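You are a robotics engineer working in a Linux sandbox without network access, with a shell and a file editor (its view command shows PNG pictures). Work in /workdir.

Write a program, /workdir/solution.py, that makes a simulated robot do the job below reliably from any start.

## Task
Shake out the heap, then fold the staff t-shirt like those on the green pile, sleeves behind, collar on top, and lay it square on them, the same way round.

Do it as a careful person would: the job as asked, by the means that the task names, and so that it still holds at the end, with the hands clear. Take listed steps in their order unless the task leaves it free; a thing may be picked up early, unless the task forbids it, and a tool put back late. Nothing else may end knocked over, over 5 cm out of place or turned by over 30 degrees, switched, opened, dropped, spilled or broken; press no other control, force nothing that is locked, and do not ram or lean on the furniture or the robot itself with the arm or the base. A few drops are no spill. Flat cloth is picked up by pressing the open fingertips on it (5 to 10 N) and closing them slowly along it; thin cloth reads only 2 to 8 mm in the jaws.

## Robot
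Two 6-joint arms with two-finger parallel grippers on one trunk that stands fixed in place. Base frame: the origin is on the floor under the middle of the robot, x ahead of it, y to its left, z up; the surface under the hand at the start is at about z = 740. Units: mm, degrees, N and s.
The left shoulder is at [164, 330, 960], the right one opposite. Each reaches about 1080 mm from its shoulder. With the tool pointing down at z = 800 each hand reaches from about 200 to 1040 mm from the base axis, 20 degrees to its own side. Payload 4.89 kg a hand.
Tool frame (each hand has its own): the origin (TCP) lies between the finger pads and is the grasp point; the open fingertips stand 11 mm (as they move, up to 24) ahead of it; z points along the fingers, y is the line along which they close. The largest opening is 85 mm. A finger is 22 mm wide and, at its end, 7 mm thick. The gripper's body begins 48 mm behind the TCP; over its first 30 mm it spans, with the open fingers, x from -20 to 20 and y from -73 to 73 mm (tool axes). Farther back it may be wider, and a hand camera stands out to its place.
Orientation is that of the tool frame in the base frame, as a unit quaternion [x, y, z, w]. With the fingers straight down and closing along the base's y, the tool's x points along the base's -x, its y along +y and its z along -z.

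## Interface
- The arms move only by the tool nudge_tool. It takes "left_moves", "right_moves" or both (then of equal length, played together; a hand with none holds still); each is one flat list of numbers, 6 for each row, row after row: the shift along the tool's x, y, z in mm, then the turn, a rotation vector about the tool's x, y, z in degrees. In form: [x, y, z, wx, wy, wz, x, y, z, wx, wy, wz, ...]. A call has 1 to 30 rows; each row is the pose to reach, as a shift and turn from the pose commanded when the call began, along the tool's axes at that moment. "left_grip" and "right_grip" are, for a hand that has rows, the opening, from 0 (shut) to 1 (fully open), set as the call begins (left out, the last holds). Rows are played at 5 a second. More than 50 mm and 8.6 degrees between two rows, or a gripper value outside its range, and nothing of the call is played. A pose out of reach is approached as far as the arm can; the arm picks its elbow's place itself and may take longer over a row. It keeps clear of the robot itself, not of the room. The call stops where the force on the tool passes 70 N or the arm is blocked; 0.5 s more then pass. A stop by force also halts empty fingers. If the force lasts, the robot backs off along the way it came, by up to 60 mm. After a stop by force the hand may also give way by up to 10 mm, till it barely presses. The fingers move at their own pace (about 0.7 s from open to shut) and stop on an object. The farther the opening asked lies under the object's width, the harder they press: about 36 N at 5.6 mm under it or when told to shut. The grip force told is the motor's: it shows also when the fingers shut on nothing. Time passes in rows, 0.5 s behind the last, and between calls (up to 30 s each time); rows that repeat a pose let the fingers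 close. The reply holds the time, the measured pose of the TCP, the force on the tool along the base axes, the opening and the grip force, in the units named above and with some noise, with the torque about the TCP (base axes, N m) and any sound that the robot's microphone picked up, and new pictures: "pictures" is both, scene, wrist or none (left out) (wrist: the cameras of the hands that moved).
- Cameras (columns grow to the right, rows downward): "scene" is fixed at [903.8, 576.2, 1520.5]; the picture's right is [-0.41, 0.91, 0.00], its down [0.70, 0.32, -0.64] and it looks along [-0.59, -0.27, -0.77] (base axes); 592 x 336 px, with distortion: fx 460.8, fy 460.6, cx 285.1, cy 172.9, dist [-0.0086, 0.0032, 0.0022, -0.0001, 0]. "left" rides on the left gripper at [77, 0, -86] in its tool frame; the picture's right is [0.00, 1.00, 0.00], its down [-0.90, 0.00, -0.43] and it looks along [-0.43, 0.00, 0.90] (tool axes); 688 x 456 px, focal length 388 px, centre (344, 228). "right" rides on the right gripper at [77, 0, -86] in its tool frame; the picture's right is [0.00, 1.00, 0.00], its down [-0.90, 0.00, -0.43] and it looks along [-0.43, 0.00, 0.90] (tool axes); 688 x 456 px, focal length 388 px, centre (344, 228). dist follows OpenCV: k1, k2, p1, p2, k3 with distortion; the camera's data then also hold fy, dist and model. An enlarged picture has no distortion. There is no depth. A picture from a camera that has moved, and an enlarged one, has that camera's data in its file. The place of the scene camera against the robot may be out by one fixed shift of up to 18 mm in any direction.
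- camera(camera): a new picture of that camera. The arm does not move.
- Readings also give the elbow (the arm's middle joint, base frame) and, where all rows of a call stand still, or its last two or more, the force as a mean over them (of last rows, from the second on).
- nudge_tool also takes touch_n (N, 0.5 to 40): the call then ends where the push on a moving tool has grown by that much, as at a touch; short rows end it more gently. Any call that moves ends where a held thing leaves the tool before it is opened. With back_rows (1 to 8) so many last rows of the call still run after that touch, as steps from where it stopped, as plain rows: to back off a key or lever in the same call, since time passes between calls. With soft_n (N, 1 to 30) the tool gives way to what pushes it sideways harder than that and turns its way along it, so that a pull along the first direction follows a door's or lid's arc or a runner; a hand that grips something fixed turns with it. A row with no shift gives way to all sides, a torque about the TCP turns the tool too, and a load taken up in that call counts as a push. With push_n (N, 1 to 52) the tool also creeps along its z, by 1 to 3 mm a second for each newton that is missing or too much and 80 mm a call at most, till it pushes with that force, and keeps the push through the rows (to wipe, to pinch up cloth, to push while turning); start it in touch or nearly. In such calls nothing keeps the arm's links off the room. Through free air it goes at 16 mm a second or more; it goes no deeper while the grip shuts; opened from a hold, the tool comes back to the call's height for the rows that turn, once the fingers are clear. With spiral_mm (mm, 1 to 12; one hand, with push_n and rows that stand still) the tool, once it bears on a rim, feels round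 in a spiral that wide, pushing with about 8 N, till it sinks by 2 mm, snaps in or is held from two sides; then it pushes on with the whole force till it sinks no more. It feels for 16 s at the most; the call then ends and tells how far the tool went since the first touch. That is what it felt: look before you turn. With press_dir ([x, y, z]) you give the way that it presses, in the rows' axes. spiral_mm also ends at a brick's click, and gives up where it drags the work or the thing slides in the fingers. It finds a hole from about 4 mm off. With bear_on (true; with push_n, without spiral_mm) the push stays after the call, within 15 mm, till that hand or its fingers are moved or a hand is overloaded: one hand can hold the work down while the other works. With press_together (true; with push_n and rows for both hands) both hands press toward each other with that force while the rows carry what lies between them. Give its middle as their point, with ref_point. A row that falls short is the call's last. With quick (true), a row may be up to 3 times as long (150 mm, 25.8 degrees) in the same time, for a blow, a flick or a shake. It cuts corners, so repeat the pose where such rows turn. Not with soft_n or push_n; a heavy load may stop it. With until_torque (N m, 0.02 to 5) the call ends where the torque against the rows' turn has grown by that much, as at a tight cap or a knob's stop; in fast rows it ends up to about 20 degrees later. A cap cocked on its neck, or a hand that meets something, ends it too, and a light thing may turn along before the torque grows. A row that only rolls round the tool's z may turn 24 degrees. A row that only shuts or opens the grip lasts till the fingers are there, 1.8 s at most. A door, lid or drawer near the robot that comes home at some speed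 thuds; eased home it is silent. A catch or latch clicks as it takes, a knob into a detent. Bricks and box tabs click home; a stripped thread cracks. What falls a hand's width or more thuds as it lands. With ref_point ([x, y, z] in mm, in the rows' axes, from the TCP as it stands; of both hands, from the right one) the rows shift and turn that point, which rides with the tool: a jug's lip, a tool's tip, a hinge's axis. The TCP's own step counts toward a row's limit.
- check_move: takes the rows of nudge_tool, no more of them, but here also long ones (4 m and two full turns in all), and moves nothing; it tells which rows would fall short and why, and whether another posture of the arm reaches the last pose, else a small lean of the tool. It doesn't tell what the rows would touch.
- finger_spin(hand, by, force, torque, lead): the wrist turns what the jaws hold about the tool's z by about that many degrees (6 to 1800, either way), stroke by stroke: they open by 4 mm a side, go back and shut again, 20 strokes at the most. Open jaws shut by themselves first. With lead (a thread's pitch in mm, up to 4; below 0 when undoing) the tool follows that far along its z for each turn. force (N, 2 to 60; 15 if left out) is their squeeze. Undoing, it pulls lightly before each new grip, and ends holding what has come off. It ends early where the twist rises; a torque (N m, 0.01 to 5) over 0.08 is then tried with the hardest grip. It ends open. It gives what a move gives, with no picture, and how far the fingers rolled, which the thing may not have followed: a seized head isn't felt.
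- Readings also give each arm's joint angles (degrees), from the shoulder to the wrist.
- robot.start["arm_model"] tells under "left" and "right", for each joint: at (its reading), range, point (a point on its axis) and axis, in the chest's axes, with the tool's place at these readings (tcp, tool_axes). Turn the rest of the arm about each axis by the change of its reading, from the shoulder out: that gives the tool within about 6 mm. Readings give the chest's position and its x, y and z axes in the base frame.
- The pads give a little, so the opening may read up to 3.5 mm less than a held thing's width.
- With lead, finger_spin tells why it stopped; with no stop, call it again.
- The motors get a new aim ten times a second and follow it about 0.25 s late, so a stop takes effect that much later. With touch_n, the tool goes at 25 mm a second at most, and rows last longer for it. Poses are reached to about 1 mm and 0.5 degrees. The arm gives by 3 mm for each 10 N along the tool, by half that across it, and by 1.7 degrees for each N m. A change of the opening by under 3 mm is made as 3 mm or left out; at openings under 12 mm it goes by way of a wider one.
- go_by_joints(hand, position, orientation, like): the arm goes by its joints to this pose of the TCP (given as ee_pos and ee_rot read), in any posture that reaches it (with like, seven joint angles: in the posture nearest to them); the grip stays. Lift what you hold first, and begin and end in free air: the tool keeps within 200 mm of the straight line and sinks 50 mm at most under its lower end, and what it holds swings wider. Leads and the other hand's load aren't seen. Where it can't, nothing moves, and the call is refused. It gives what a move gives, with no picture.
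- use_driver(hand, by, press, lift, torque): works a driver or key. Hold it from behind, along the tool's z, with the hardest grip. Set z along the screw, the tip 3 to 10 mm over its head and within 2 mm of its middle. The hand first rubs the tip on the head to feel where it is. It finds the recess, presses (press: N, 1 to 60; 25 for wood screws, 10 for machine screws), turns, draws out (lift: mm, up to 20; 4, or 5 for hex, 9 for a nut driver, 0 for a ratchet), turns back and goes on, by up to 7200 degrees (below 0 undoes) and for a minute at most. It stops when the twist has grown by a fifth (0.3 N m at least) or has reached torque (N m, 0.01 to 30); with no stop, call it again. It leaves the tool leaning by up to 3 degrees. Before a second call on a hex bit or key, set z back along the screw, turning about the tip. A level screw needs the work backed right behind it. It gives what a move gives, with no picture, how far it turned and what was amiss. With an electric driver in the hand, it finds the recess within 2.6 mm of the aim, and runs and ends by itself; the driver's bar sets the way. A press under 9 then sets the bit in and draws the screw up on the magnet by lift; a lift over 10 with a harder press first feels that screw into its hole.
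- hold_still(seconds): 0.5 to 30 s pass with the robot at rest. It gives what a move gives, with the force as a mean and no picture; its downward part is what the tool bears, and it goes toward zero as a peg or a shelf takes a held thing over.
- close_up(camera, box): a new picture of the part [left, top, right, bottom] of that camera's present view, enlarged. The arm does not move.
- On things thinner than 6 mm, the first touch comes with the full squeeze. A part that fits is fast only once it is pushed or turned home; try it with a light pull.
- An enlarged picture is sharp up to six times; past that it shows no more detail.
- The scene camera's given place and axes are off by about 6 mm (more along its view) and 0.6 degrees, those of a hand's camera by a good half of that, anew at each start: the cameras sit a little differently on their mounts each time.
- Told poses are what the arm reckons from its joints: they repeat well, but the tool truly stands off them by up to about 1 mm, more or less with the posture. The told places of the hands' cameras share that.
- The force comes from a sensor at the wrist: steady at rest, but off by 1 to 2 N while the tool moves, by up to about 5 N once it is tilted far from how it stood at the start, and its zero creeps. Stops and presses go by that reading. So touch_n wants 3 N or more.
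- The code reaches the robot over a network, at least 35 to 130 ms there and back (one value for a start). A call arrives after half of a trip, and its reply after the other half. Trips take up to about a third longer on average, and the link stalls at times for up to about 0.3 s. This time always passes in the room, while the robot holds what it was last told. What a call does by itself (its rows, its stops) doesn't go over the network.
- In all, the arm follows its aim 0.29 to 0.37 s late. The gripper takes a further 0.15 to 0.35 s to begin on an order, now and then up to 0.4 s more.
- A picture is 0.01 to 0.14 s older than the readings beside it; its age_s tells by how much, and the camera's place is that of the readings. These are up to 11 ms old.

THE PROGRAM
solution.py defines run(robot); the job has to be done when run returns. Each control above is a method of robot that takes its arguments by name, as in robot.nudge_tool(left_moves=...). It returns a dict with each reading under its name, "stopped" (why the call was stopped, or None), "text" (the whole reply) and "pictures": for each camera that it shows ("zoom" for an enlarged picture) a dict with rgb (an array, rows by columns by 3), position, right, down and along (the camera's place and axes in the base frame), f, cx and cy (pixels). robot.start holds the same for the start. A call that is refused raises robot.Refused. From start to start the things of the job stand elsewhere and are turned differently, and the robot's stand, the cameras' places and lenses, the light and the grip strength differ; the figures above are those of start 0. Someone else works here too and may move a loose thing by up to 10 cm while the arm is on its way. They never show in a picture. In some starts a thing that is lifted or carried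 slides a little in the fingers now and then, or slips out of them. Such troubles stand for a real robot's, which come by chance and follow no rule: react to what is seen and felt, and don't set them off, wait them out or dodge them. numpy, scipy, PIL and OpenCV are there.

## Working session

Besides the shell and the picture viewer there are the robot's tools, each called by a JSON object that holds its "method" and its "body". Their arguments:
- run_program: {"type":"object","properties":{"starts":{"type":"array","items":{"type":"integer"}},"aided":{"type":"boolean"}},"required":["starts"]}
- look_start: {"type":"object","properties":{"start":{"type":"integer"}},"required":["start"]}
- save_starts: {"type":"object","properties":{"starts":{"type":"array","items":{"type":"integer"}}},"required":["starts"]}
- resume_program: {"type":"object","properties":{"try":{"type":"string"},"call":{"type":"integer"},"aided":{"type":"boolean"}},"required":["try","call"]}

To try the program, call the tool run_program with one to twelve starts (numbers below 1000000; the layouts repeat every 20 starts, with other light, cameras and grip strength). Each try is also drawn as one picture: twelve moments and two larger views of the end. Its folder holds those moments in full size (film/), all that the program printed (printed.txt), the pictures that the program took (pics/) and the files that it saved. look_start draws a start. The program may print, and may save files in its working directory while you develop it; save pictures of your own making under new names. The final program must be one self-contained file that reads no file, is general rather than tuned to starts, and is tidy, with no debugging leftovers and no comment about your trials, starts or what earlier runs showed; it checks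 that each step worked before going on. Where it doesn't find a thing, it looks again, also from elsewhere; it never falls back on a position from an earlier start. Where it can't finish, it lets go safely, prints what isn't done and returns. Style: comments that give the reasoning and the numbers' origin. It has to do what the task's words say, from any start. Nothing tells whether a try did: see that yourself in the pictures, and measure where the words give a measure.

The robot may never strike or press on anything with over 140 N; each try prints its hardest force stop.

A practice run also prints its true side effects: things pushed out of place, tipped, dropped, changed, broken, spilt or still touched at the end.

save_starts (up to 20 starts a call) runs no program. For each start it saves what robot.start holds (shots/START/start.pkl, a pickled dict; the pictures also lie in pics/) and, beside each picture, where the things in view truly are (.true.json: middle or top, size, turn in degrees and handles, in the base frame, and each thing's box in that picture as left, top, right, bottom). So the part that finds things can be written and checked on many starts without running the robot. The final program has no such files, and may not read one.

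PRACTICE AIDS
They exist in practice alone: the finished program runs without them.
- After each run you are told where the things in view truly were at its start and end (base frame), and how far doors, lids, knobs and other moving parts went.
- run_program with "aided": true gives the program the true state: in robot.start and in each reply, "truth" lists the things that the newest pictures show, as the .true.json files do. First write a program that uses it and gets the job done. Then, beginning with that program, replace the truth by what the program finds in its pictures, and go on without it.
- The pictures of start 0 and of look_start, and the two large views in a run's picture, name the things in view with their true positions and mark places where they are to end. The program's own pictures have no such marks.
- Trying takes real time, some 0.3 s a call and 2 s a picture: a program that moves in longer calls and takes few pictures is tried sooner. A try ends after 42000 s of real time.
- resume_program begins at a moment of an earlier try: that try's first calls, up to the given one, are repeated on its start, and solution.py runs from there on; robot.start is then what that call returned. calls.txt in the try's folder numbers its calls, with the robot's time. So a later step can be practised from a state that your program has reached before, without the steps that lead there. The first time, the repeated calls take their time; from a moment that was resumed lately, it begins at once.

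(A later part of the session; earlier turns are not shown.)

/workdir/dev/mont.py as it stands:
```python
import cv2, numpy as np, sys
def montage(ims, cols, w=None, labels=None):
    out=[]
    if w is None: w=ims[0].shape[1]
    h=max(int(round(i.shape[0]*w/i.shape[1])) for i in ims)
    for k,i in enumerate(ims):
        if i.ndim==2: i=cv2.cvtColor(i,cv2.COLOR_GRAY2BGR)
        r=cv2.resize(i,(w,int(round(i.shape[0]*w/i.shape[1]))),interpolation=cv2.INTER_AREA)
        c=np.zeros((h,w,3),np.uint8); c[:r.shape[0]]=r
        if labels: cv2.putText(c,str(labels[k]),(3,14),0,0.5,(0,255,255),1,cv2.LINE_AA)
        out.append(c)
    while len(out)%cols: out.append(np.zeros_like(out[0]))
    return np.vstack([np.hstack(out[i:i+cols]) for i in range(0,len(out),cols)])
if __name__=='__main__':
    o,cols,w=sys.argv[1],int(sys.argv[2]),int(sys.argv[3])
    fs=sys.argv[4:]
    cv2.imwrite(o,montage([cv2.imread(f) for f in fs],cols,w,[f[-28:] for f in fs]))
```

View /tmp/m.png

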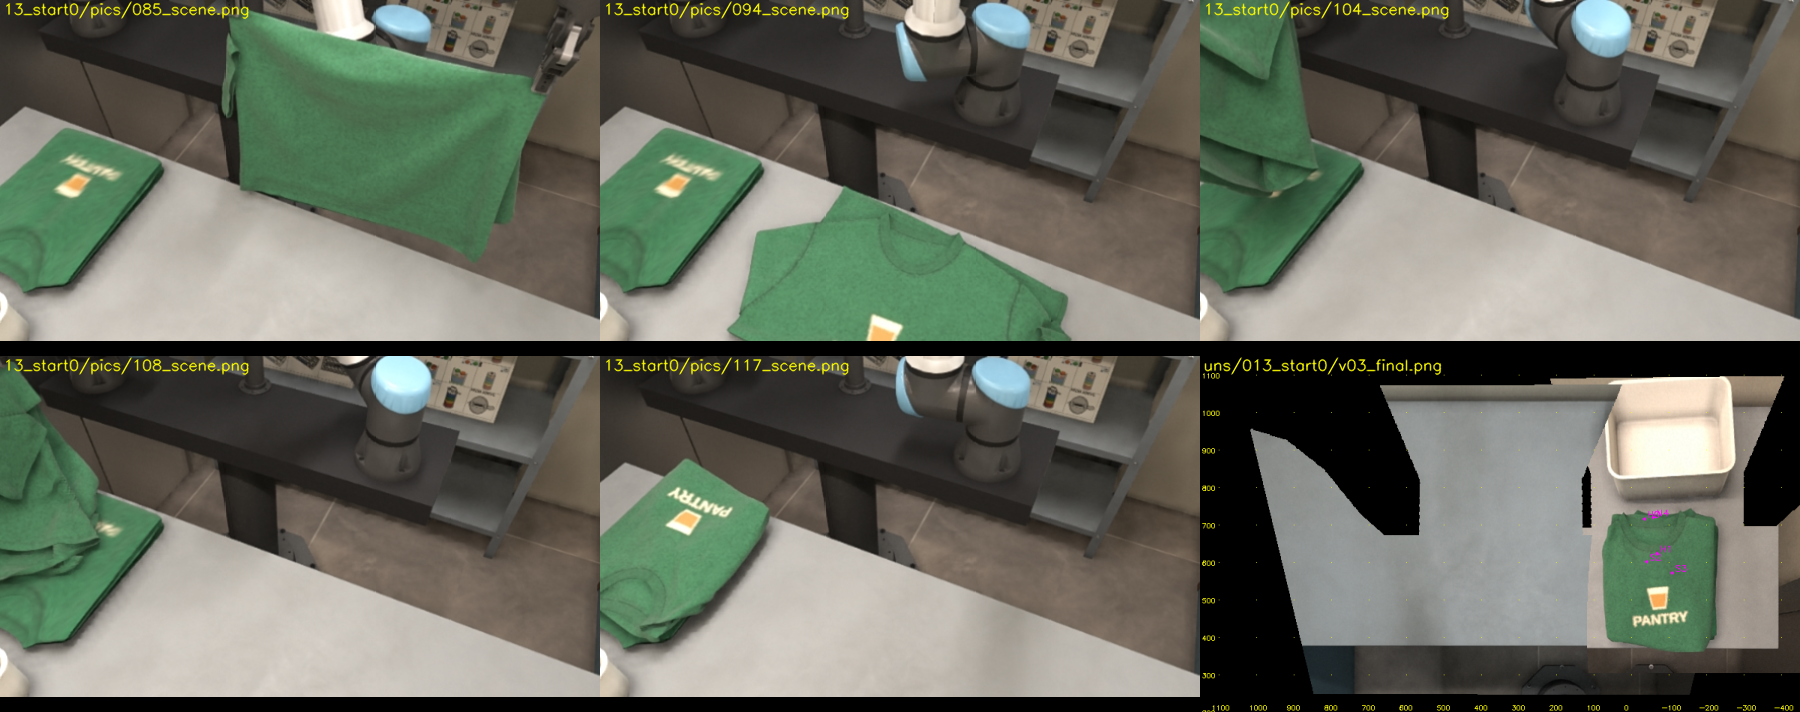

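{"method": "run_program", "body": {"starts": [100,101,103,106,107,108,110,113,114,115,117,119], "aided": true}}

```text
start 100: the program ran to its end; ended at 236 s after 129 calls; force stops 0; side effects: staff tee is still touched; picture: runs/014_start100/film.png
truly, at the start (base frame, mm): green staff t-shirt middle [607.0, 362.0, 784.0], its own corners (two of the hem, then the upper outer ends) [[513.0, 354.0, 744.0], [618.0, 381.0, 742.0], [527.0, 237.0, 752.0], [538.0, 422.0, 741.0]], the middle of its top edge [716.0, 331.0, 745.0], 12% lying open; folded green t-shirt middle [585.0, -94.0, 769.0], turned -89.0 degrees; folded green t-shirt middle [591.0, -102.0, 749.0], turned -91.0 degrees
truly, at the end (base frame, mm): green staff t-shirt middle [689.0, 587.0, 755.0], its own corners (two of the hem, then the upper outer ends) [[465.0, 301.0, 742.0], [599.0, 577.0, 741.0], [791.0, 947.0, 796.0], [720.0, 333.0, 750.0]], the middle of its top edge [637.0, 640.0, 761.0], 35% lying open; folded green t-shirt middle [585.0, -94.0, 769.0], turned -89.0 degrees; folded green t-shirt middle [591.0, -102.0, 749.0], turned -91.0 degrees
{'touch': 62.0, 'dip': (300.0, 290.0), 'via': (215.0, 228.0), 'end': 10.0, 'low': 16.0, 'taut': 10.0, 'shake': True}
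look: edge 372 pile [586. -96.] -179.4 top 771 tub 14; shirt [ 797. -202.] way 93.3 matched 304 spill 0 spread 0.16 up False down False known False
done: shake_out
look: edge 372 pile [586. -96.] -179.4 top 771 tub 12; shirt [662. 796.] way -49.8 matched 1016 spill 8 spread 0.60 up True down False known True
done: lay_by_side
look: edge 372 pile [585. -96.] -179.5 top 771 tub 14; shirt [689. 766.] way 271.0 matched 1408 spill 0 spread 0.97 up False down True known True
Setback: the cloth slipped out
look: edge 372 pile [585. -97.] -179.5 top 771 tub 12; shirt [202. 584.] way 311.5 matched 344 spill 0 spread 0.22 up False down False known False
Setback: the cloth slipped out
look: edge 372 pile [586. -96.] -179.5 top 771 tub 12; shirt [650. 817.] way 318.7 matched 544 spill 0 spread 0.21 up False down False known False
done: shake_out
look: edge 372 pile [586. -97.] -179.5 top 771 tub 12; shirt [969.  97.] way 110.7 matched 584 spill 0 spread 0.62 up False down False known False
time up
turns {'left': array([ 0.36693846, -0.29560388,  0.00985586]), 'right': array([ 0.05109858, -0.36620442, -0.03662513])}

start 101: the program ran to its end; ended at 237 s after 178 calls; force stops 12, the hardest at 292 N; side effects: none; picture: runs/014_start101/film.png
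truly, at the start (base frame, mm): green staff t-shirt middle [674.0, 317.0, 784.0], its own corners (two of the hem, then the upper outer ends) [[767.0, 325.0, 744.0], [663.0, 299.0, 742.0], [754.0, 443.0, 752.0], [742.0, 258.0, 741.0]], the middle of its top edge [564.0, 349.0, 745.0], 12% lying open; folded green t-shirt middle [634.0, -147.0, 769.0], turned -89.0 degrees; folded green t-shirt middle [640.0, -155.0, 749.0], turned -92.0 degrees
truly, at the end (base frame, mm): green staff t-shirt middle [718.0, 463.0, 743.0], its own corners (two of the hem, then the upper outer ends) [[924.0, 98.0, 751.0], [471.0, 127.0, 744.0], [390.0, 626.0, 698.0], [1032.0, 644.0, 758.0]], the middle of its top edge [717.0, 754.0, 742.0], 92% lying open
2 pile [ 635. -149.] -179.5 top 778 tub 43; shirt [743. 774.] way 266.9 matched 1800 spill 0 spread 0.99 up False down True known True
Setback: a move was cut short: stopped in row 8 (right hand): the force on the tool passed its limit at 292 N (the readings are from after the stop); the commanded pose is now the measured one
look: edge 422 pile [ 636. -148.] -179.4 top 778 tub 42; shirt [743. 773.] way 267.0 matched 1816 spill 0 spread 0.99 up False down True known True
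Setback: a move was cut short: stopped in row 3 (right hand): the force on the tool passed its limit at 102 N (the readings are from after the stop); the commanded pose is now the measured one
look: edge 422 pile [ 635. -149.] -179.5 top 778 tub 38; shirt [746. 774.] way 266.6 matched 1776 spill 0 spread 0.99 up False down True known True
Setback: a move was cut short: stopped in row 8 (right hand): the force on the tool passed its limit at 256 N (the readings are from after the stop); the commanded pose is now the measured one
look: edge 422 pile [ 636. -149.] -179.4 top 778 tub 38; shirt [746. 774.] way 266.6 matched 1824 spill 0 spread 0.99 up False down True known True
Setback: a move was cut short: stopped in row 3 (right hand): the force on the tool passed its limit at 88 N (the readings are from after the stop); the commanded pose is now the measured one
look: edge 422 pile [ 635. -148.] -179.5 top 778 tub 36; shirt [743. 774.] way 267.0 matched 1760 spill 0 spread 0.99 up False down True known True
Setback: a move was cut short: stopped in row 8 (right hand): the force on the tool passed its limit at 180 N (the readings are from after the stop); the commanded pose is now the measured one
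look: edge 422 pile [ 635. -149.] -179.5 top 778 tub 40; shirt [745. 774.] way 266.7 matched 1800 spill 0 spread 0.99 up False down True known True
Setback: a move was cut short: stopped in row 3 (right hand): the force on the tool passed its limit at 104 N (the readings are from after the stop); the commanded pose is now the measured one
look: edge 422 pile [ 635. -149.] -179.5 top 778 tub 37; shirt [742. 774.] way 267.0 matched 1800 spill 0 spread 0.99 up False down True known True
Setback: a move was cut short: stopped in row 3 (right hand): the force on the tool passed its limit at 97 N (the readings are from after the stop); the commanded pose is now the measured one
time up
turns {'left': array([ 0.43728184,  0.27135051, -0.12483125]), 'right': array([ 0.08978239,  0.01353428, -0.11505255])}

start 103: the program ran to its end; ended at 237 s after 129 calls; force stops 0; side effects: staff tee is still touched; picture: runs/014_start103/film.png
truly, at the start (base frame, mm): green staff t-shirt middle [607.0, 362.0, 784.0], its own corners (two of the hem, then the upper outer ends) [[513.0, 354.0, 744.0], [618.0, 381.0, 742.0], [527.0, 237.0, 752.0], [538.0, 422.0, 741.0]], the middle of its top edge [716.0, 331.0, 745.0], 12% lying open; folded green t-shirt middle [585.0, -94.0, 769.0], turned -89.0 degrees; folded green t-shirt middle [591.0, -102.0, 749.0], turned -91.0 degrees
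truly, at the end (base frame, mm): green staff t-shirt middle [776.0, 559.0, 746.0], its own corners (two of the hem, then the upper outer ends) [[625.0, 438.0, 751.0], [877.0, 149.0, 755.0], [459.0, 486.0, 741.0], [855.0, 838.0, 764.0]], the middle of its top edge [672.0, 801.0, 742.0], 60% lying open; laundry tub middle [935.0, -145.0, 790.0], turned -87.0 degrees; folded green t-shirt middle [585.0, -94.0, 769.0], turned -89.0 degrees; folded green t-shirt middle [591.0, -102.0, 749.0], turned -91.0 degrees
{'touch': 62.0, 'dip': (300.0, 290.0), 'via': (215.0, 228.0), 'end': 10.0, 'low': 16.0, 'taut': 10.0, 'shake': True}
look: edge 371 pile [587. -95.] -179.1 top 773 tub -38; shirt [ 798. -199.] way 93.6 matched 312 spill 0 spread 0.16 up False down False known False
Setback: the cloth slipped out
look: edge 371 pile [586. -95.] -179.2 top 773 tub -38; shirt [668. -93.] way 177.8 matched 256 spill 0 spread 0.49 up False down False known False
done: shake_out
look: edge 371 pile [587. -95.] -179.1 top 773 tub -38; shirt [620. 286.] way 40.5 matched 1080 spill 0 spread 0.67 up False down False known True
done: shake_out
look: edge 371 pile [587. -95.] -179.1 top 773 tub -38; shirt [1062.  505.] way 179.0 matched 1024 spill 0 spread 0.84 up False down False known True
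done: shake_out
look: edge 371 pile [587. -95.] -179.2 top 773 tub -38; shirt [600. 761.] way 313.5 matched 1064 spill 0 spread 0.65 up False down False known True
done: lay_by_side
look: edge 371 pile [587. -95.] -179.1 top 773 tub -38; shirt [653. 732.] way -81.6 matched 936 spill 0 spread 0.84 up True down False known True
done: shake_out
look: edge 371 pile [587. -95.] -179.2 top 773 tub -38; shirt [658. 812.] way 306.9 matched 1120 spill 0 spread 0.68 up False down False known True
time up
turns {'left': array([0.4669632 , 0.04175034, 0.23819105]), 'right': array([0.05601692, 0.16586237, 0.17069593])}

start 106: the program ran to its end; ended at 238 s after 137 calls; force stops 0; side effects: none; picture: runs/014_start106/film.png
truly, at the start (base frame, mm): green staff t-shirt middle [707.0, 362.0, 784.0], its own corners (two of the hem, then the upper outer ends) [[613.0, 354.0, 744.0], [718.0, 381.0, 742.0], [627.0, 237.0, 752.0], [638.0, 422.0, 741.0]], the middle of its top edge [816.0, 331.0, 745.0], 12% lying open; folded green t-shirt middle [685.0, -125.0, 769.0], turned -90.0 degrees; folded green t-shirt middle [691.0, -133.0, 749.0], turned -93.0 degrees
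truly, at the end (base frame, mm): green staff t-shirt middle [728.0, 578.0, 764.0], its own corners (two of the hem, then the upper outer ends) [[752.0, 543.0, 793.0], [844.0, 781.0, 742.0], [755.0, 575.0, 741.0], [582.0, 404.0, 741.0]], the middle of its top edge [852.0, 527.0, 745.0], 24% lying open
{'touch': 62.0, 'dip': (300.0, 290.0), 'via': (215.0, 228.0), 'end': 10.0, 'low': 16.0, 'taut': 10.0, 'shake': True}
look: edge 477 pile [ 689. -129.] 179.2 top 774 tub 48; shirt [1297.  250.] way 183.4 matched 304 spill 0 spread 0.14 up False down False known False
done: shake_out
look: edge 477 pile [ 688. -130.] -180.8 top 774 tub 46; shirt [678. 809.] way -45.4 matched 992 spill 56 spread 0.60 up True down False known True
done: lay_by_side
look: edge 477 pile [ 689. -130.] -180.9 top 774 tub 48; shirt [729. 762.] way 266.8 matched 1032 spill 0 spread 0.99 up False down True known True
done: lay_by_hem
look: edge 477 pile [ 689. -130.] -180.8 top 774 tub 49; shirt [298. 301.] way 8.9 matched 488 spill 232 spread 0.96 up True down False known False
done: shake_out
look: edge 477 pile [ 688. -130.] -180.8 top 774 tub 46; shirt [653. 821.] way 310.5 matched 1152 spill 0 spread 0.68 up False down False known True
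done: lay_by_side
look: edge 477 pile [ 687. -130.] -180.9 top 774 tub 48; shirt [717. 789.] way -87.6 matched 1216 spill 0 spread 0.97 up True down False known True
done: lay_by_hem
look: edge 477 pile [ 688. -128.] -180.5 top 774 tub 48; shirt [283. 366.] way 1.9 matched 776 spill 0 spread 0.94 up True down False known True
Setback: a move was cut short: out of reach
time up
turns {'left': array([-0.12666178, -0.00042987,  0.05076565]), 'right': array([ 0.51605192, -0.4289449 , -0.06942584])}

start 107: the program ran to its end; ended at 238 s after 128 calls; force stops 0; side effects: staff tee is still touched; picture: runs/014_start107/film.png
truly, at the start (base frame, mm): green staff t-shirt middle [524.0, 217.0, 784.0], its own corners (two of the hem, then the upper outer ends) [[617.0, 225.0, 744.0], [513.0, 199.0, 742.0], [604.0, 343.0, 752.0], [592.0, 158.0, 741.0]], the middle of its top edge [414.0, 249.0, 745.0], 12% lying open; folded green t-shirt middle [491.0, -224.0, 769.0], turned -88.0 degrees; folded green t-shirt middle [497.0, -230.0, 749.0], turned -91.0 degrees
truly, at the end (base frame, mm): green staff t-shirt middle [552.0, 485.0, 759.0], its own corners (two of the hem, then the upper outer ends) [[464.0, 405.0, 749.0], [445.0, 187.0, 742.0], [437.0, 198.0, 768.0], [711.0, 819.0, 815.0]], the middle of its top edge [578.0, 497.0, 750.0], 31% lying open; folded green t-shirt middle [491.0, -224.0, 769.0], turned -88.0 degrees; folded green t-shirt middle [497.0, -230.0, 749.0], turned -91.0 degrees
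{'touch': 55.0, 'dip': (335.0, 300.0), 'via': (215.0, 228.0), 'end': 10.0, 'low': 16.0, 'taut': 10.0, 'shake': False}
look: edge 275 pile [ 492. -226.] -178.6 top 769 tub 5; shirt [499. 526.] way 224.4 matched 344 spill 0 spread 0.18 up False down False known False
done: shake_out
look: edge 275 pile [ 492. -226.] -178.7 top 769 tub 6; shirt [987. 335.] way 173.0 matched 912 spill 0 spread 0.81 up True down False known True
done: shake_out
look: edge 275 pile [ 492. -226.] -178.6 top 769 tub 5; shirt [996. 352.] way 177.1 matched 952 spill 104 spread 0.81 up True down False known True
done: shake_out
look: edge 275 pile [ 492. -225.] -178.5 top 769 tub 5; shirt [988. 394.] way 177.7 matched 920 spill 0 spread 0.81 up True down False known True
done: shake_out
look: edge 275 pile [ 492. -226.] -178.6 top 769 tub 5; shirt [984. 425.] way -179.3 matched 888 spill 0 spread 0.81 up True down False known True
done: shake_out
look: edge 275 pile [ 492. -226.] -178.7 top 769 tub 6; shirt [983. 368.] way 175.1 matched 960 spill 0 spread 0.81 up True down False known True
time up
turns {'left': array([ 0.12165171, -0.08279316, -0.12704758]), 'right': array([-0.20340091,  0.17329035, -0.02110245])}

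start 108: the program ran to its end; ended at 180 s after 123 calls; force stops 0; side effects: none; picture: runs/014_start108/film.png
truly, at the start (base frame, mm): green staff t-shirt middle [624.0, 267.0, 784.0], its own corners (two of the hem, then the upper outer ends) [[717.0, 275.0, 744.0], [613.0, 249.0, 742.0], [704.0, 393.0, 752.0], [692.0, 208.0, 741.0]], the middle of its top edge [514.0, 299.0, 745.0], 12% lying open; folded green t-shirt middle [592.0, -142.0, 769.0], turned -90.0 degrees; folded green t-shirt middle [598.0, -151.0, 749.0], turned -93.0 degrees
truly, at the end (base frame, mm): green staff t-shirt middle [520.0, -129.0, 775.0], its own corners (two of the hem, then the upper outer ends) [[367.0, -211.0, 618.0], [378.0, -28.0, 655.0], [617.0, -116.0, 780.0], [625.0, -159.0, 803.0]], the middle of its top edge [766.0, -181.0, 788.0], 31% lying open
{'touch': 62.0, 'dip': (300.0, 290.0), 'via': (215.0, 228.0), 'end': 10.0, 'low': 16.0, 'taut': 10.0, 'shake': False}
look: edge 373 pile [ 595. -143.] -180.7 top 770 tub -56; shirt [602. 579.] way 223.4 matched 320 spill 0 spread 0.17 up False down False known False
done: shake_out
look: edge 373 pile [ 595. -143.] -180.7 top 770 tub -58; shirt [575. 719.] way -40.2 matched 1152 spill 16 spread 0.69 up True down False known True
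done: lay_by_side
look: edge 373 pile [ 595. -143.] -180.7 top 770 tub -56; shirt [676. 700.] way 274.8 matched 1368 spill 0 spread 0.98 up False down True known True
done: lay_by_hem
look: edge 373 pile [ 595. -142.] -180.6 top 770 tub -57; shirt [300. 317.] way -3.9 matched 776 spill 0 spread 0.94 up True down False known True
done: lay_by_hem
look: edge 373 pile [ 595. -142.] -180.7 top 770 tub -57; shirt [299. 314.] way -5.1 matched 616 spill 0 spread 0.96 up True down False known True
done: fold_hem_under
look: edge 373 pile [ 595. -143.] -180.7 top 770 tub -58; shirt [397. 365.] way -0.5 matched 728 spill 0 spread 0.53 up True down False known True
packet: length 370, collar -7, skew 0.5, waviness 1.5
order 1 fault 0 leaning 5
order -1 fault 2 leaning 1
done: lay_on_pile
turns {'left': array([0.04095172, 0.13855188, 0.25572674]), 'right': array([ 0.51710473, -0.24426562,  0.07630347])}

start 110: the program ran to its end; ended at 236 s after 138 calls; force stops 0; side effects: staff tee is still touched; picture: runs/014_start110/film.png
truly, at the start (base frame, mm): green staff t-shirt middle [624.0, 317.0, 784.0], its own corners (two of the hem, then the upper outer ends) [[717.0, 325.0, 744.0], [613.0, 299.0, 742.0], [704.0, 443.0, 752.0], [692.0, 258.0, 741.0]], the middle of its top edge [514.0, 349.0, 745.0], 12% lying open; folded green t-shirt middle [582.0, -100.0, 769.0], turned -85.0 degrees; folded green t-shirt middle [587.0, -103.0, 749.0], turned -88.0 degrees
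truly, at the end (base frame, mm): green staff t-shirt middle [346.0, 366.0, 1157.0], its own corners (two of the hem, then the upper outer ends) [[300.0, 72.0, 1426.0], [426.0, 93.0, 1035.0], [320.0, 422.0, 776.0], [316.0, 634.0, 1416.0]], the middle of its top edge [322.0, 602.0, 1055.0], 11% lying open
{'touch': 55.0, 'dip': (335.0, 300.0), 'via': (215.0, 228.0), 'end': 10.0, 'low': 16.0, 'taut': 10.0, 'shake': False}
look: edge 369 pile [ 585. -100.] -175.4 top 778 tub -26; shirt [605. 627.] way 223.3 matched 328 spill 0 spread 0.17 up False down False known False
done: shake_out
look: edge 369 pile [ 584. -100.] -175.3 top 778 tub -27; shirt [1043.  790.] way 233.1 matched 696 spill 0 spread 0.67 up False down False known True
done: shake_out
look: edge 369 pile [ 584. -100.] -175.4 top 778 tub -28; shirt [663. 796.] way -51.6 matched 1064 spill 24 spread 0.64 up True down False known True
done: lay_by_side
look: edge 369 pile [ 584. -100.] -175.4 top 778 tub -26; shirt [678. 774.] way 274.1 matched 1496 spill 0 spread 0.98 up False down True known True
done: lay_by_hem
look: edge 369 pile [584. -99.] -175.6 top 778 tub -26; shirt [282. 308.] way -2.3 matched 744 spill 0 spread 0.94 up True down False known True
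done: lay_by_hem
look: edge 369 pile [ 584. -100.] -175.4 top 778 tub -26; shirt [285. 305.] way 0.3 matched 664 spill 0 spread 0.92 up True down False known True
done: shake_out
look: edge 369 pile [ 585. -100.] -175.3 top 778 tub -26; shirt [697. 826.] way 306.8 matched 872 spill 72 spread 0.57 up False down False known True
time up
turns {'left': array([ 0.56189262, -0.33124094, -0.10726966]), 'right': array([0.42050618, 0.10061432, 0.00493085])}

start 113: the program ran to its end; ended at 238 s after 130 calls; force stops 0; side effects: none; picture: runs/014_start113/film.png
truly, at the start (base frame, mm): green staff t-shirt middle [707.0, 363.0, 784.0], its own corners (two of the hem, then the upper outer ends) [[613.0, 354.0, 744.0], [717.0, 381.0, 742.0], [626.0, 237.0, 752.0], [638.0, 422.0, 741.0]], the middle of its top edge [816.0, 331.0, 745.0], 12% lying open
truly, at the end (base frame, mm): green staff t-shirt middle [839.0, 465.0, 746.0], its own corners (two of the hem, then the upper outer ends) [[946.0, 837.0, 750.0], [689.0, 624.0, 745.0], [815.0, 127.0, 742.0], [584.0, 600.0, 747.0]], the middle of its top edge [708.0, 257.0, 742.0], 54% lying open
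{'touch': 55.0, 'dip': (335.0, 300.0), 'via': (215.0, 228.0), 'end': 10.0, 'low': 16.0, 'taut': 10.0, 'shake': False}
look: edge 475 pile [680. -92.] -179.4 top 768 tub -61; shirt [ 911. -195.] way 94.7 matched 320 spill 0 spread 0.16 up False down False known False
done: shake_out
look: edge 475 pile [679. -92.] -179.5 top 768 tub -61; shirt [785. 490.] way 353.1 matched 608 spill 40 spread 0.36 up False down False known False
done: shake_out
look: edge 475 pile [680. -92.] -179.4 top 768 tub -61; shirt [647. 764.] way -36.2 matched 1080 spill 104 spread 0.59 up True down False known True
done: lay_by_side
look: edge 475 pile [679. -92.] -179.8 top 768 tub -60; shirt [781. 745.] way 263.9 matched 1040 spill 0 spread 0.97 up False down True known True
done: lay_by_hem
look: edge 475 pile [679. -92.] -179.5 top 768 tub -61; shirt [282. 344.] way 5.8 matched 1152 spill 0 spread 0.99 up True down False known True
Setback: a pinch came up empty
look: edge 475 pile [680. -92.] -179.4 top 768 tub -61; shirt [895. 645.] way 180.6 matched 360 spill 0 spread 0.25 up False down False known False
done: shake_out
look: edge 475 pile [680. -91.] -179.4 top 768 tub -61; shirt [654. 234.] way 42.0 matched 512 spill 0 spread 0.63 up False down False known False
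time up
turns {'left': array([ 0.31967221,  0.00689861, -0.10879274]), 'right': array([-0.04975987, -0.2341793 , -0.12543049])}

start 114: the program ran to its end; ended at 237 s after 141 calls; force stops 0; side effects: none; picture: runs/014_start114/film.png
truly, at the start (base frame, mm): green staff t-shirt middle [607.0, 362.0, 784.0], its own corners (two of the hem, then the upper outer ends) [[513.0, 354.0, 744.0], [618.0, 381.0, 742.0], [527.0, 237.0, 752.0], [538.0, 422.0, 741.0]], the middle of its top edge [716.0, 331.0, 745.0], 12% lying open; folded green t-shirt middle [578.0, 34.0, 769.0], turned -89.0 degrees; folded green t-shirt middle [584.0, 27.0, 749.0], turned -92.0 degrees
truly, at the end (base frame, mm): green staff t-shirt middle [521.0, 508.0, 724.0], its own corners (two of the hem, then the upper outer ends) [[822.0, 260.0, 755.0], [858.0, 699.0, 758.0], [340.0, 732.0, 690.0], [335.0, 327.0, 677.0]], the middle of its top edge [371.0, 525.0, 571.0], 67% lying open
{'touch': 62.0, 'dip': (300.0, 290.0), 'via': (215.0, 228.0), 'end': 10.0, 'low': 16.0, 'taut': 10.0, 'shake': False}
look: edge 374 pile [580.  32.] -179.5 top 772 tub -88; shirt [356. 480.] way 282.4 matched 344 spill 0 spread 0.33 up False down False known False
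Setback: a pinch came up empty
look: edge 374 pile [580.  32.] -179.5 top 772 tub -88; shirt [355. 478.] way 282.9 matched 344 spill 0 spread 0.32 up False down False known False
done: shake_out
look: edge 374 pile [580.  31.] -179.4 top 772 tub -88; shirt [632. 945.] way -48.5 matched 1008 spill 0 spread 0.59 up True down False known True
done: shake_out
look: edge 374 pile [580.  32.] -179.5 top 772 tub -88; shirt [986. 280.] way 117.1 matched 992 spill 0 spread 0.61 up False down False known True
done: shake_out
look: edge 374 pile [580.  31.] -179.4 top 772 tub -88; shirt [539. 459.] way 39.7 matched 1200 spill 0 spread 0.62 up False down False known True
done: shake_out
look: edge 374 pile [580.  32.] -179.4 top 772 tub -88; shirt [629. 893.] way -54.7 matched 1112 spill 0 spread 0.62 up True down False known True
done: lay_by_side
look: edge 374 pile [580.  30.] -179.9 top 772 tub -86; shirt [683. 866.] way 265.2 matched 1320 spill 0 spread 0.98 up False down True known True
done: lay_by_hem
look: edge 374 pile [580.  32.] -179.4 top 772 tub -86; shirt [173. 513.] way 0.1 matched 800 spill 0 spread 0.96 up True down False known True
time up
turns {'left': array([ 0.03838175, -0.07328236, -0.33145104]), 'right': array([ 0.03391057, -0.03623275, -0.20359559])}

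start 115: the program ran to its end; ended at 236 s after 130 calls; force stops 0; side effects: staff tee is still touched; picture: runs/014_start115/film.png
truly, at the start (base frame, mm): green staff t-shirt middle [524.0, 317.0, 784.0], its own corners (two of the hem, then the upper outer ends) [[617.0, 325.0, 744.0], [513.0, 299.0, 742.0], [604.0, 443.0, 752.0], [592.0, 258.0, 741.0]], the middle of its top edge [414.0, 349.0, 745.0], 12% lying open; folded green t-shirt middle [480.0, -131.0, 769.0], turned -87.0 degrees; folded green t-shirt middle [485.0, -136.0, 749.0], turned -90.0 degrees; laundry tub middle [820.0, -120.0, 790.0], turned -91.0 degrees
truly, at the end (base frame, mm): green staff t-shirt middle [244.0, 489.0, 1103.0], its own corners (two of the hem, then the upper outer ends) [[278.0, 578.0, 975.0], [228.0, 891.0, 1238.0], [227.0, 644.0, 824.0], [240.0, 78.0, 1237.0]], the middle of its top edge [264.0, 294.0, 927.0], 12% lying open
{'touch': 62.0, 'dip': (300.0, 290.0), 'via': (215.0, 228.0), 'end': 10.0, 'low': 16.0, 'taut': 10.0, 'shake': True}
look: edge 278 pile [ 482. -131.] -177.8 top 776 tub 19; shirt [-57. 334.] way 13.2 matched 336 spill 0 spread 0.23 up False down False known False
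Setback: a pinch came up empty
look: edge 278 pile [ 482. -131.] -177.9 top 776 tub 19; shirt [496. 625.] way 225.2 matched 336 spill 0 spread 0.18 up False down False known False
done: shake_out
look: edge 278 pile [ 482. -132.] -177.8 top 776 tub 19; shirt [409. 286.] way 33.0 matched 536 spill 0 spread 0.60 up False down False known False
done: shake_out
look: edge 278 pile [ 481. -131.] -177.8 top 776 tub 19; shirt [959. 199.] way 120.5 matched 792 spill 0 spread 0.63 up False down False known True
done: shake_out
look: edge 278 pile [ 482. -131.] -177.8 top 776 tub 19; shirt [564. 281.] way 45.5 matched 592 spill 216 spread 0.57 up True down False known False
done: shake_out
look: edge 278 pile [ 482. -132.] -177.7 top 776 tub 19; shirt [480. 275.] way 41.4 matched 592 spill 0 spread 0.65 up False down False known False
time up
turns {'left': array([0.00476905, 0.28769353, 0.12165839]), 'right': array([-0.52833971,  0.18380748,  0.07101834])}

start 117: the program ran to its end; ended at 235 s after 130 calls; force stops 0; side effects: none; picture: runs/014_start117/film.png
truly, at the start (base frame, mm): green staff t-shirt middle [607.0, 363.0, 784.0], its own corners (two of the hem, then the upper outer ends) [[513.0, 354.0, 744.0], [617.0, 381.0, 742.0], [526.0, 237.0, 752.0], [538.0, 422.0, 741.0]], the middle of its top edge [716.0, 331.0, 745.0], 12% lying open; folded green t-shirt middle [579.0, -103.0, 769.0], turned -86.0 degrees; folded green t-shirt middle [584.0, -108.0, 749.0], turned -89.0 degrees
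truly, at the end (base frame, mm): green staff t-shirt middle [757.0, 536.0, 746.0], its own corners (two of the hem, then the upper outer ends) [[852.0, 121.0, 758.0], [636.0, 468.0, 741.0], [975.0, 845.0, 751.0], [436.0, 438.0, 746.0]], the middle of its top edge [611.0, 769.0, 742.0], 64% lying open
{'touch': 62.0, 'dip': (300.0, 290.0), 'via': (215.0, 228.0), 'end': 10.0, 'low': 16.0, 'taut': 10.0, 'shake': False}
look: edge 378 pile [ 581. -104.] -176.7 top 767 tub 22; shirt [1193.  251.] way 183.8 matched 312 spill 0 spread 0.15 up False down False known False
done: shake_out
look: edge 378 pile [ 581. -104.] -176.7 top 767 tub 23; shirt [647. 810.] way 312.3 matched 1088 spill 0 spread 0.65 up False down False known True
done: lay_by_side
look: edge 378 pile [ 581. -105.] -176.8 top 767 tub 24; shirt [679. 851.] way 270.5 matched 1128 spill 24 spread 0.97 up False down True known True
done: lay_by_hem
look: edge 378 pile [ 581. -104.] -176.4 top 767 tub 24; shirt [296. 324.] way 7.7 matched 616 spill 0 spread 0.96 up True down False known True
done: shake_out
look: edge 378 pile [ 581. -104.] -176.4 top 767 tub 20; shirt [541. 361.] way 29.0 matched 1216 spill 0 spread 0.67 up True down False known True
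done: shake_out
look: edge 378 pile [ 581. -103.] -176.3 top 767 tub 22; shirt [572. 834.] way 320.9 matched 1128 spill 0 spread 0.69 up False down False known True
done: shake_out
time up
turns {'left': array([-0.19417906,  0.12224784, -0.33961468]), 'right': array([-0.17600392,  0.01023656, -0.21859822])}

start 119: the program ran to its end; ended at 146 s after 104 calls; force stops 0; side effects: none; picture: runs/014_start119/film.png
truly, at the start (base frame, mm): green staff t-shirt middle [557.0, 312.0, 784.0], its own corners (two of the hem, then the upper outer ends) [[463.0, 304.0, 744.0], [568.0, 331.0, 742.0], [476.0, 187.0, 752.0], [488.0, 372.0, 741.0]], the middle of its top edge [666.0, 281.0, 745.0], 12% lying open; folded green t-shirt middle [527.0, -170.0, 769.0], turned -89.0 degrees; folded green t-shirt middle [533.0, -178.0, 749.0], turned -92.0 degrees
truly, at the end (base frame, mm): green staff t-shirt middle [455.0, -168.0, 784.0], its own corners (two of the hem, then the upper outer ends) [[312.0, -260.0, 583.0], [425.0, -32.0, 779.0], [563.0, -111.0, 780.0], [572.0, -176.0, 790.0]], the middle of its top edge [692.0, -177.0, 781.0], 32% lying open
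{'touch': 55.0, 'dip': (335.0, 300.0), 'via': (215.0, 228.0), 'end': 10.0, 'low': 16.0, 'taut': 10.0, 'shake': False}
look: edge 320 pile [ 528. -172.] -179.8 top 778 tub 45; shirt [1144.  199.] way 183.5 matched 320 spill 0 spread 0.15 up False down False known False
done: shake_out
look: edge 320 pile [ 528. -172.] -179.8 top 778 tub 43; shirt [604. 757.] way -50.7 matched 1024 spill 24 spread 0.65 up True down False known True
done: lay_by_side
look: edge 320 pile [ 527. -172.] -179.7 top 778 tub 45; shirt [655. 707.] way 267.4 matched 1528 spill 0 spread 0.99 up False down True known True
done: lay_by_hem
look: edge 320 pile [ 528. -172.] -179.8 top 778 tub 45; shirt [265. 271.] way 6.3 matched 1096 spill 0 spread 0.99 up True down False known True
done: fold_hem_under
look: edge 320 pile [ 528. -172.] -179.8 top 778 tub 45; shirt [347. 336.] way 0.4 matched 696 spill 0 spread 0.53 up True down False known True
packet: length 371, collar -5, skew -0.9, waviness 1.7
order 1 fault 1 leaning 5
order -1 fault 0 leaning 2
done: lay_on_pile
turns {'left': array([ 0.34020708,  0.33825844, -0.04433317]), 'right': array([ 0.52294393,  0.20868072, -0.02905387])}
```

```bash
cd /workdir; ls runs | tr '\n' ' '; ls runs/014_start108; for s in 100 101 103 106 107 108 110 113 114 115 117 119; do echo $s $(grep -o 'real=[0-9]*' runs/014_start$s/log.txt | tail -1); done; cut -c1-260 runs/014_start108/log.txt | tail -75
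```

```text
002_start1 003_start0 004_start1 004_start14 004_start6 004_start7 005_start0 005_start1 005_start6 005_start7 006_start0 006_start1 006_start12 006_start14 006_start15 006_start18 006_start2 006_start4 006_start5 006_start6 006_start7 006_start9 009_start0 010_start0 011_start0 012_start0 013_start0 014_start100 014_start101 014_start103 014_start106 014_start107 014_start108 014_start110 014_start113 014_start114 014_start115 014_start117 014_start119 calls.txt
film
film.png
log.pkl
log.txt
pics
printed.txt
solution.py
v01_look.png
v02_tail.png
v03_look.png
v04_look.png
v05_look.png
v06_look.png
v07_look.png
v08_final.png
100 real=7654
101 real=3393
103 real=6997
106 real=7498
107 real=7618
108 real=5271
110 real=7242
113 real=7421
114 real=7334
115 real=7248
117 real=7414
119 real=4427
[30 release 6] t=48.4 real=1730 l:[908, 856, 892] L20 F[0.4, -0.5, 0.6] w40.3 r:[831, 64, 895] L10 F[-0.7, 0.5, 0.0] w40.0
  done: shake_out
[31 look_from 6] t=50.6 real=1747 l:[485, 702, 1263] L8 F[-0.1, 0.1, -0.4] w85.0 r:[488, -147, 1264] L8 F[-0.4, 0.4, -0.4] w85.3
[34 look_from 4] t=52.7 real=1755 l:[486, 373, 1263] L8 F[-0.2, 0.3, -0.7] w85.0 r:[488, -147, 1264] L8 F[-0.3, 0.0, 0.3] w85.3
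[36 look_from 4] t=54.5 real=1762 l:[486, 92, 1265] L8 F[-0.5, 0.3, -0.2] w85.0 r:[487, -147, 1264] L8 F[-0.1, 0.2, 0.1] w85.3
   truth {'centre': [758.0, 507.0, 745.0], 'corners': [[911.0, 875.0, 741.0], [619.0, 782.0, 742.0], [463.0, 325.0, 748.0], [891.0, 102.0, 751.0]], 'top_z': 771.0, 'own_corners': [[870.0, 94.0, 743.0], [617.0, 431.0, 741.0], [918.0, 866.0, 741.0], [461.0, 351.
  look: edge 373 pile [ 595. -143.] -180.7 top 770 tub -58; shirt [575. 719.] way -40.2 matched 1152 spill 16 spread 0.69 up True down False known True
[38 pinch 9] t=57.5 real=1773 l:[481, 343, 801] L0 F[-0.2, 0.1, 0.0] w42.1 r:[881, 112, 805] L20 F[-0.7, -0.2, 0.2] w42.5
[39 pinch 3] t=58.9 real=1803 l:[482, 344, 764] L0 F[-0.6, 0.0, 6.7] w42.5 r:[880, 112, 765] L20 F[-0.5, 0.0, 1.9] w42.5
[40 pinch 8] t=61.3 real=1919 l:[481, 344, 801] L0 F[0.2, 0.0, -0.4] w4.3 r:[880, 112, 803] L20 F[-1.0, 0.1, 0.9] w5.0
[41 hang 12] t=64.8 real=2068 l:[326, 540, 1444] L0 F[0.1, -0.3, -0.8] w4.3 r:[321, 76, 1443] L20 F[0.1, 0.8, -0.8] w5.0
[42 hang 19] t=68.2 real=2200 l:[326, 586, 1444] L0 F[0.1, -3.4, -0.6] w4.7 r:[323, 33, 1443] L14 F[-0.9, 3.1, -0.2] w5.0
     stopped in row 14 (right hand): the force on the tool changed by as much as was asked; the commanded pose now lies on the row's line, as far along as the tool got ["stopped in row 14 (right hand): the force on the tool changed by as much as was asked; the
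[44 drag 20] t=73.5 real=2475 l:[975, 595, 789] L10 F[-1.2, -4.4, 0.4] w5.0 r:[835, 52, 787] L10 F[0.9, 4.5, 0.0] w5.0
[45 release 6] t=75.5 real=2574 l:[976, 596, 890] L10 F[0.1, -0.7, 0.0] w40.0 r:[836, 53, 886] L10 F[-0.3, 0.5, -0.4] w40.3
  done: lay_by_side
[46 look_from 7] t=77.8 real=2579 l:[486, 703, 1265] L8 F[-0.2, -0.2, -0.3] w85.3 r:[485, -151, 1265] L8 F[0.3, -0.4, 0.5] w85.3
[49 look_from 4] t=79.9 real=2588 l:[489, 373, 1265] L8 F[-0.2, 0.1, -0.5] w85.3 r:[484, -151, 1265] L8 F[0.0, -0.3, -0.1] w85.3
[51 look_from 4] t=81.6 real=2594 l:[486, 92, 1264] L8 F[-0.1, 0.0, -0.4] w85.3 r:[484, -152, 1265] L8 F[0.3, -0.1, 0.1] w85.3
   truth {'centre': [694.0, 385.0, 744.0], 'corners': [[900.0, 53.0, 748.0], [1001.0, 601.0, 754.0], [356.0, 529.0, 733.0], [487.0, 35.0, 742.0]], 'top_z': 779.0, 'own_corners': [[857.0, 83.0, 765.0], [488.0, 36.0, 755.0], [349.0, 504.0, 705.0], [992.0, 601.0,
  look: edge 373 pile [ 595. -143.] -180.7 top 770 tub -56; shirt [676. 700.] way 274.8 matched 1368 spill 0 spread 0.98 up False down True known True
[53 pinch 9] t=84.7 real=2606 l:[506, 54, 802] L0 F[-0.2, -0.1, 0.0] w42.5 r:[886, 82, 804] L24 F[-0.3, 0.1, 0.1] w41.8
[54 pinch 3] t=86.1 real=2653 l:[505, 55, 764] L0 F[-0.6, 0.4, 7.1] w42.8 r:[887, 82, 768] L24 F[-1.0, 0.4, 7.4] w42.1
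[55 pinch 8] t=88.5 real=2786 l:[506, 56, 801] L0 F[0.1, -0.2, -0.3] w2.5 r:[887, 82, 804] L24 F[-0.3, 0.6, -0.6] w4.3
[56 hang 12] t=91.8 real=2938 l:[327, 507, 1404] L10 F[0.0, -0.3, -0.9] w2.5 r:[323, 119, 1405] L20 F[-1.0, 0.6, -0.7] w4.3
[57 hang 19] t=94.0 real=3019 l:[327, 531, 1404] L7 F[-0.1, -3.5, -0.6] w2.5 r:[324, 98, 1405] L17 F[-0.3, 3.5, 0.3] w4.3
     stopped in row 8 (left hand): the force on the tool changed by as much as was asked; the commanded pose now lies on the row's line, as far along as the tool got ["stopped in row 8 (left hand): the force on the tool changed by as much as was asked; the com
[59 drag 19] t=98.8 real=3237 l:[937, 531, 794] L0 F[-0.5, -4.1, -0.4] w2.5 r:[918, 91, 782] L29 F[-0.9, 4.3, 1.0] w4.3
[60 release 6] t=100.8 real=3315 l:[937, 533, 894] L0 F[0.1, 0.1, -0.1] w40.3 r:[919, 90, 883] L29 F[-0.4, 0.3, 0.6] w40.3
  done: lay_by_hem
[61 look_from 8] t=103.4 real=3328 l:[488, 702, 1265] L8 F[-0.2, -0.2, -0.8] w85.3 r:[484, -149, 1266] L8 F[0.3, 0.5, 0.1] w85.0
[64 look_from 4] t=105.6 real=3337 l:[487, 373, 1263] L8 F[0.1, 0.3, -0.5] w85.3 r:[485, -149, 1266] L8 F[-0.7, 0.2, 0.6] w85.0
[66 look_from 4] t=107.4 real=3342 l:[486, 92, 1264] L8 F[-0.1, 0.1, 0.0] w85.3 r:[485, -150, 1266] L8 F[-0.5, 0.2, -0.1] w85.0
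   truth {'centre': [623.0, 305.0, 743.0], 'corners': [[977.0, 97.0, 754.0], [954.0, 507.0, 745.0], [423.0, 608.0, 744.0], [418.0, 50.0, 747.0]], 'top_z': 777.0, 'own_corners': [[981.0, 106.0, 744.0], [940.0, 503.0, 752.0], [430.0, 562.0, 757.0], [410.0, 73.0,
  look: edge 373 pile [ 595. -142.] -180.6 top 770 tub -57; shirt [300. 317.] way -3.9 matched 776 spill 0 spread 0.94 up True down False known True
[68 pinch 10] t=110.5 real=3353 l:[947, 485, 800] L0 F[0.0, -0.4, 0.0] w41.8 r:[938, 103, 802] L36 F[-0.5, 0.6, 0.7] w42.1
[69 pinch 3] t=111.9 real=3388 l:[947, 486, 765] L0 F[-0.6, -0.1, 5.5] w42.1 r:[939, 103, 767] L36 F[-1.9, -0.4, 5.5] w42.5
[70 pinch 8] t=115.0 real=3525 l:[947, 486, 801] L0 F[-0.2, -0.9, -0.6] w3.6 r:[939, 103, 803] L36 F[-1.0, 0.3, 0.0] w4.3
[71 hang 12] t=118.6 real=3659 l:[328, 502, 1402] L10 F[-0.3, -0.3, -1.2] w3.6 r:[323, 122, 1404] L20 F[-0.7, 1.0, -0.9] w4.3
[72 hang 19] t=120.3 real=3721 l:[328, 514, 1402] L7 F[0.0, -3.2, -0.8] w3.6 r:[325, 110, 1405] L18 F[-0.3, 3.2, -1.2] w4.3
     stopped in row 6 (right hand): the force on the tool changed by as much as was asked; the commanded pose now lies on the row's line, as far along as the tool got ["stopped in row 6 (right hand): the force on the tool changed by as much as was asked; the c
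[76 drag 18] t=125.3 real=3920 l:[935, 502, 791] L0 F[-0.6, -3.2, -0.1] w3.6 r:[919, 92, 784] L30 F[-1.4, 3.3, 0.4] w4.3
[79 release 6] t=127.6 real=3997 l:[935, 503, 891] L0 F[-0.1, 0.0, -0.1] w39.6 r:[920, 91, 883] L30 F[-0.3, 0.0, 0.1] w40.3
  done: lay_by_hem
[80 look_from 7] t=130.0 real=4012 l:[487, 702, 1264] L8 F[-0.1, -0.1, -0.8] w85.0 r:[485, -149, 1265] L8 F[-0.2, 0.2, -0.1] w85.3
[83 look_from 4] t=132.1 real=4021 l:[488, 373, 1263] L8 F[-0.5, 0.4, -0.2] w85.0 r:[485, -149, 1265] L8 F[-0.8, 0.0, 0.4] w85.3
[85 look_from 4] t=133.9 real=4027 l:[486, 93, 1264] L8 F[-0.4, 0.1, -0.2] w85.0 r:[485, -150, 1265] L8 F[0.5, 0.2, -0.2] w85.3
   truth {'centre': [612.0, 286.0, 742.0], 'corners': [[959.0, 79.0, 758.0], [944.0, 500.0, 759.0], [376.0, 529.0, 745.0], [397.0, -1.0, 754.0]], 'top_z': 770.0, 'own_corners': [[961.0, 95.0, 742.0], [923.0, 491.0, 761.0], [421.0, 572.0, 748.0], [413.0, 32.0, 
  look: edge 373 pile [ 595. -142.] -180.7 top 770 tub -57; shirt [299. 314.] way -5.1 matched 616 spill 0 spread 0.96 up True down False known True
[87 pinch 8] t=136.6 real=4037 l:[671, 492, 801] L0 F[-0.3, -0.2, 0.0] w42.1 r:[647, 69, 801] L0 F[0.1, 0.4, 0.8] w42.5
[88 pinch 3] t=138.0 real=4071 l:[672, 494, 764] L0 F[-1.4, -0.1, 7.2] w42.5 r:[648, 72, 765] L0 F[-0.1, -0.1, 6.2] w42.5
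[89 pinch 8] t=140.4 real=4166 l:[671, 494, 802] L0 F[-0.1, 0.0, -0.5] w4.3 r:[649, 71, 801] L0 F[-0.5, 0.5, -0.7] w5.0
[90 hang 7] t=142.8 real=4255 l:[329, 574, 1144] L0 F[0.1, -0.5, -1.2] w4.3 r:[328, 142, 1144] L0 F[0.1, 0.7, -0.5] w5.0
[94 drag 13] t=146.6 real=4432 l:[748, 576, 774] L0 F[-0.7, 0.1, 0.8] w4.7 r:[748, 143, 774] L0 F[-0.4, 0.0, 2.1] w5.8
[97 release 6] t=149.0 real=4519 l:[748, 576, 874] L0 F[-0.4, -0.4, -0.3] w29.9 r:[748, 144, 874] L0 F[0.0, 0.5, -0.8] w29.5
  done: fold_hem_under
[98 look_from 6] t=151.0 real=4525 l:[486, 701, 1265] L8 F[-0.6, -0.3, -0.6] w85.3 r:[488, -148, 1264] L8 F[-0.3, 0.3, 0.0] w85.3
[101 look_from 4] t=153.1 real=4535 l:[486, 372, 1263] L8 F[-0.3, 0.4, -0.4] w85.3 r:[488, -148, 1264] L8 F[0.1, -0.1, 0.3] w85.3
[103 look_from 4] t=154.9 real=4541 l:[486, 92, 1264] L8 F[-0.5, 0.1, -0.7] w85.3 r:[488, -148, 1264] L8 F[-0.2, 0.2, 0.6] w85.3
   truth {'centre': [592.0, 359.0, 745.0], 'corners': [[759.0, 121.0, 751.0], [763.0, 595.0, 748.0], [453.0, 599.0, 742.0], [451.0, 112.0, 742.0]], 'top_z': 766.0, 'own_corners': [[451.0, 112.0, 742.0], [453.0, 599.0, 742.0], [508.0, 627.0, 745.0], [528.0, 90.
  look: edge 373 pile [ 595. -143.] -180.7 top 770 tub -58; shirt [397. 365.] way -0.5 matched 728 spill 0 spread 0.53 up True down False known True
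  packet: length 370, collar -7, skew 0.5, waviness 1.5
  order 1 fault 0 leaning 5
  order -1 fault 2 leaning 1
[105 pinch 12] t=158.7 real=4551 l:[747, 214, 802] L0 F[-0.1, -0.1, -0.3] w42.5 r:[483, 215, 800] L0 F[0.4, -0.4, 0.1] w42.5
[106 pinch 3] t=160.1 real=4581 l:[745, 215, 766] L0 F[-1.6, -1.2, 10.3] w42.8 r:[485, 217, 766] L0 F[-1.1, -1.7, 9.6] w43.2
[107 pinch 8] t=163.2 real=4719 l:[744, 216, 801] L0 F[-0.8, 0.4, -0.8] w2.2 r:[485, 217, 802] L0 F[0.0, 0.3, 0.4] w2.5
[108 lay_on_pile 19] t=167.8 real=4878 l:[418, -63, 1313] L0 F[0.4, -0.3, -0.9] w2.2 r:[687, -73, 1312] L20 F[-0.8, -0.3, 0.2] w2.5
[112 lay_on_pile 8] t=170.8 real=4982 l:[416, -301, 1083] L0 F[0.7, 0.1, -0.6] w2.2 r:[686, -307, 1084] L10 F[-1.1, 0.1, -0.4] w2.5
[116 lay_on_pile 12] t=174.4 real=5162 l:[419, -10, 811] L0 F[0.2, -0.4, 3.5] w2.2 r:[691, -14, 811] L0 F[-1.3, -0.1, 0.5] w2.5
[119 release 6] t=176.7 real=5264 l:[419, -10, 910] L0 F[-0.5, -0.3, -0.3] w29.9 r:[691, -14, 910] L0 F[0.0, 0.1, 0.2] w30.2
  done: lay_on_pile
[120 look_from 9] t=179.4 real=5271 l:[547, 257, 1254] L8 F[-0.9, 0.3, -0.5] w85.3 r:[549, -143, 1254] L8 F[-0.3, 0.2, -0.1] w85.3
   truth {'centre': [520.0, -129.0, 775.0], 'corners': [[730.0, -52.0, 784.0], [347.0, 21.0, 647.0], [323.0, -220.0, 655.0], [773.0, -244.0, 813.0]], 'top_z': 832.0, 'own_corners': [[367.0, -211.0, 618.0], [378.0, -28.0, 655.0], [617.0, -116.0, 780.0], [625.0,
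  turns {'left': array([0.04095172, 0.13855188, 0.25572674]), 'right': array([ 0.51710473, -0.24426562,  0.07630347])}
```

```bash
cd /workdir; python dev/mont.py /tmp/m.png 3 640 runs/014_start108/v0[3-9]*.png runs/014_start119/v0[3-9]*.png
```

```text
(no output)
```

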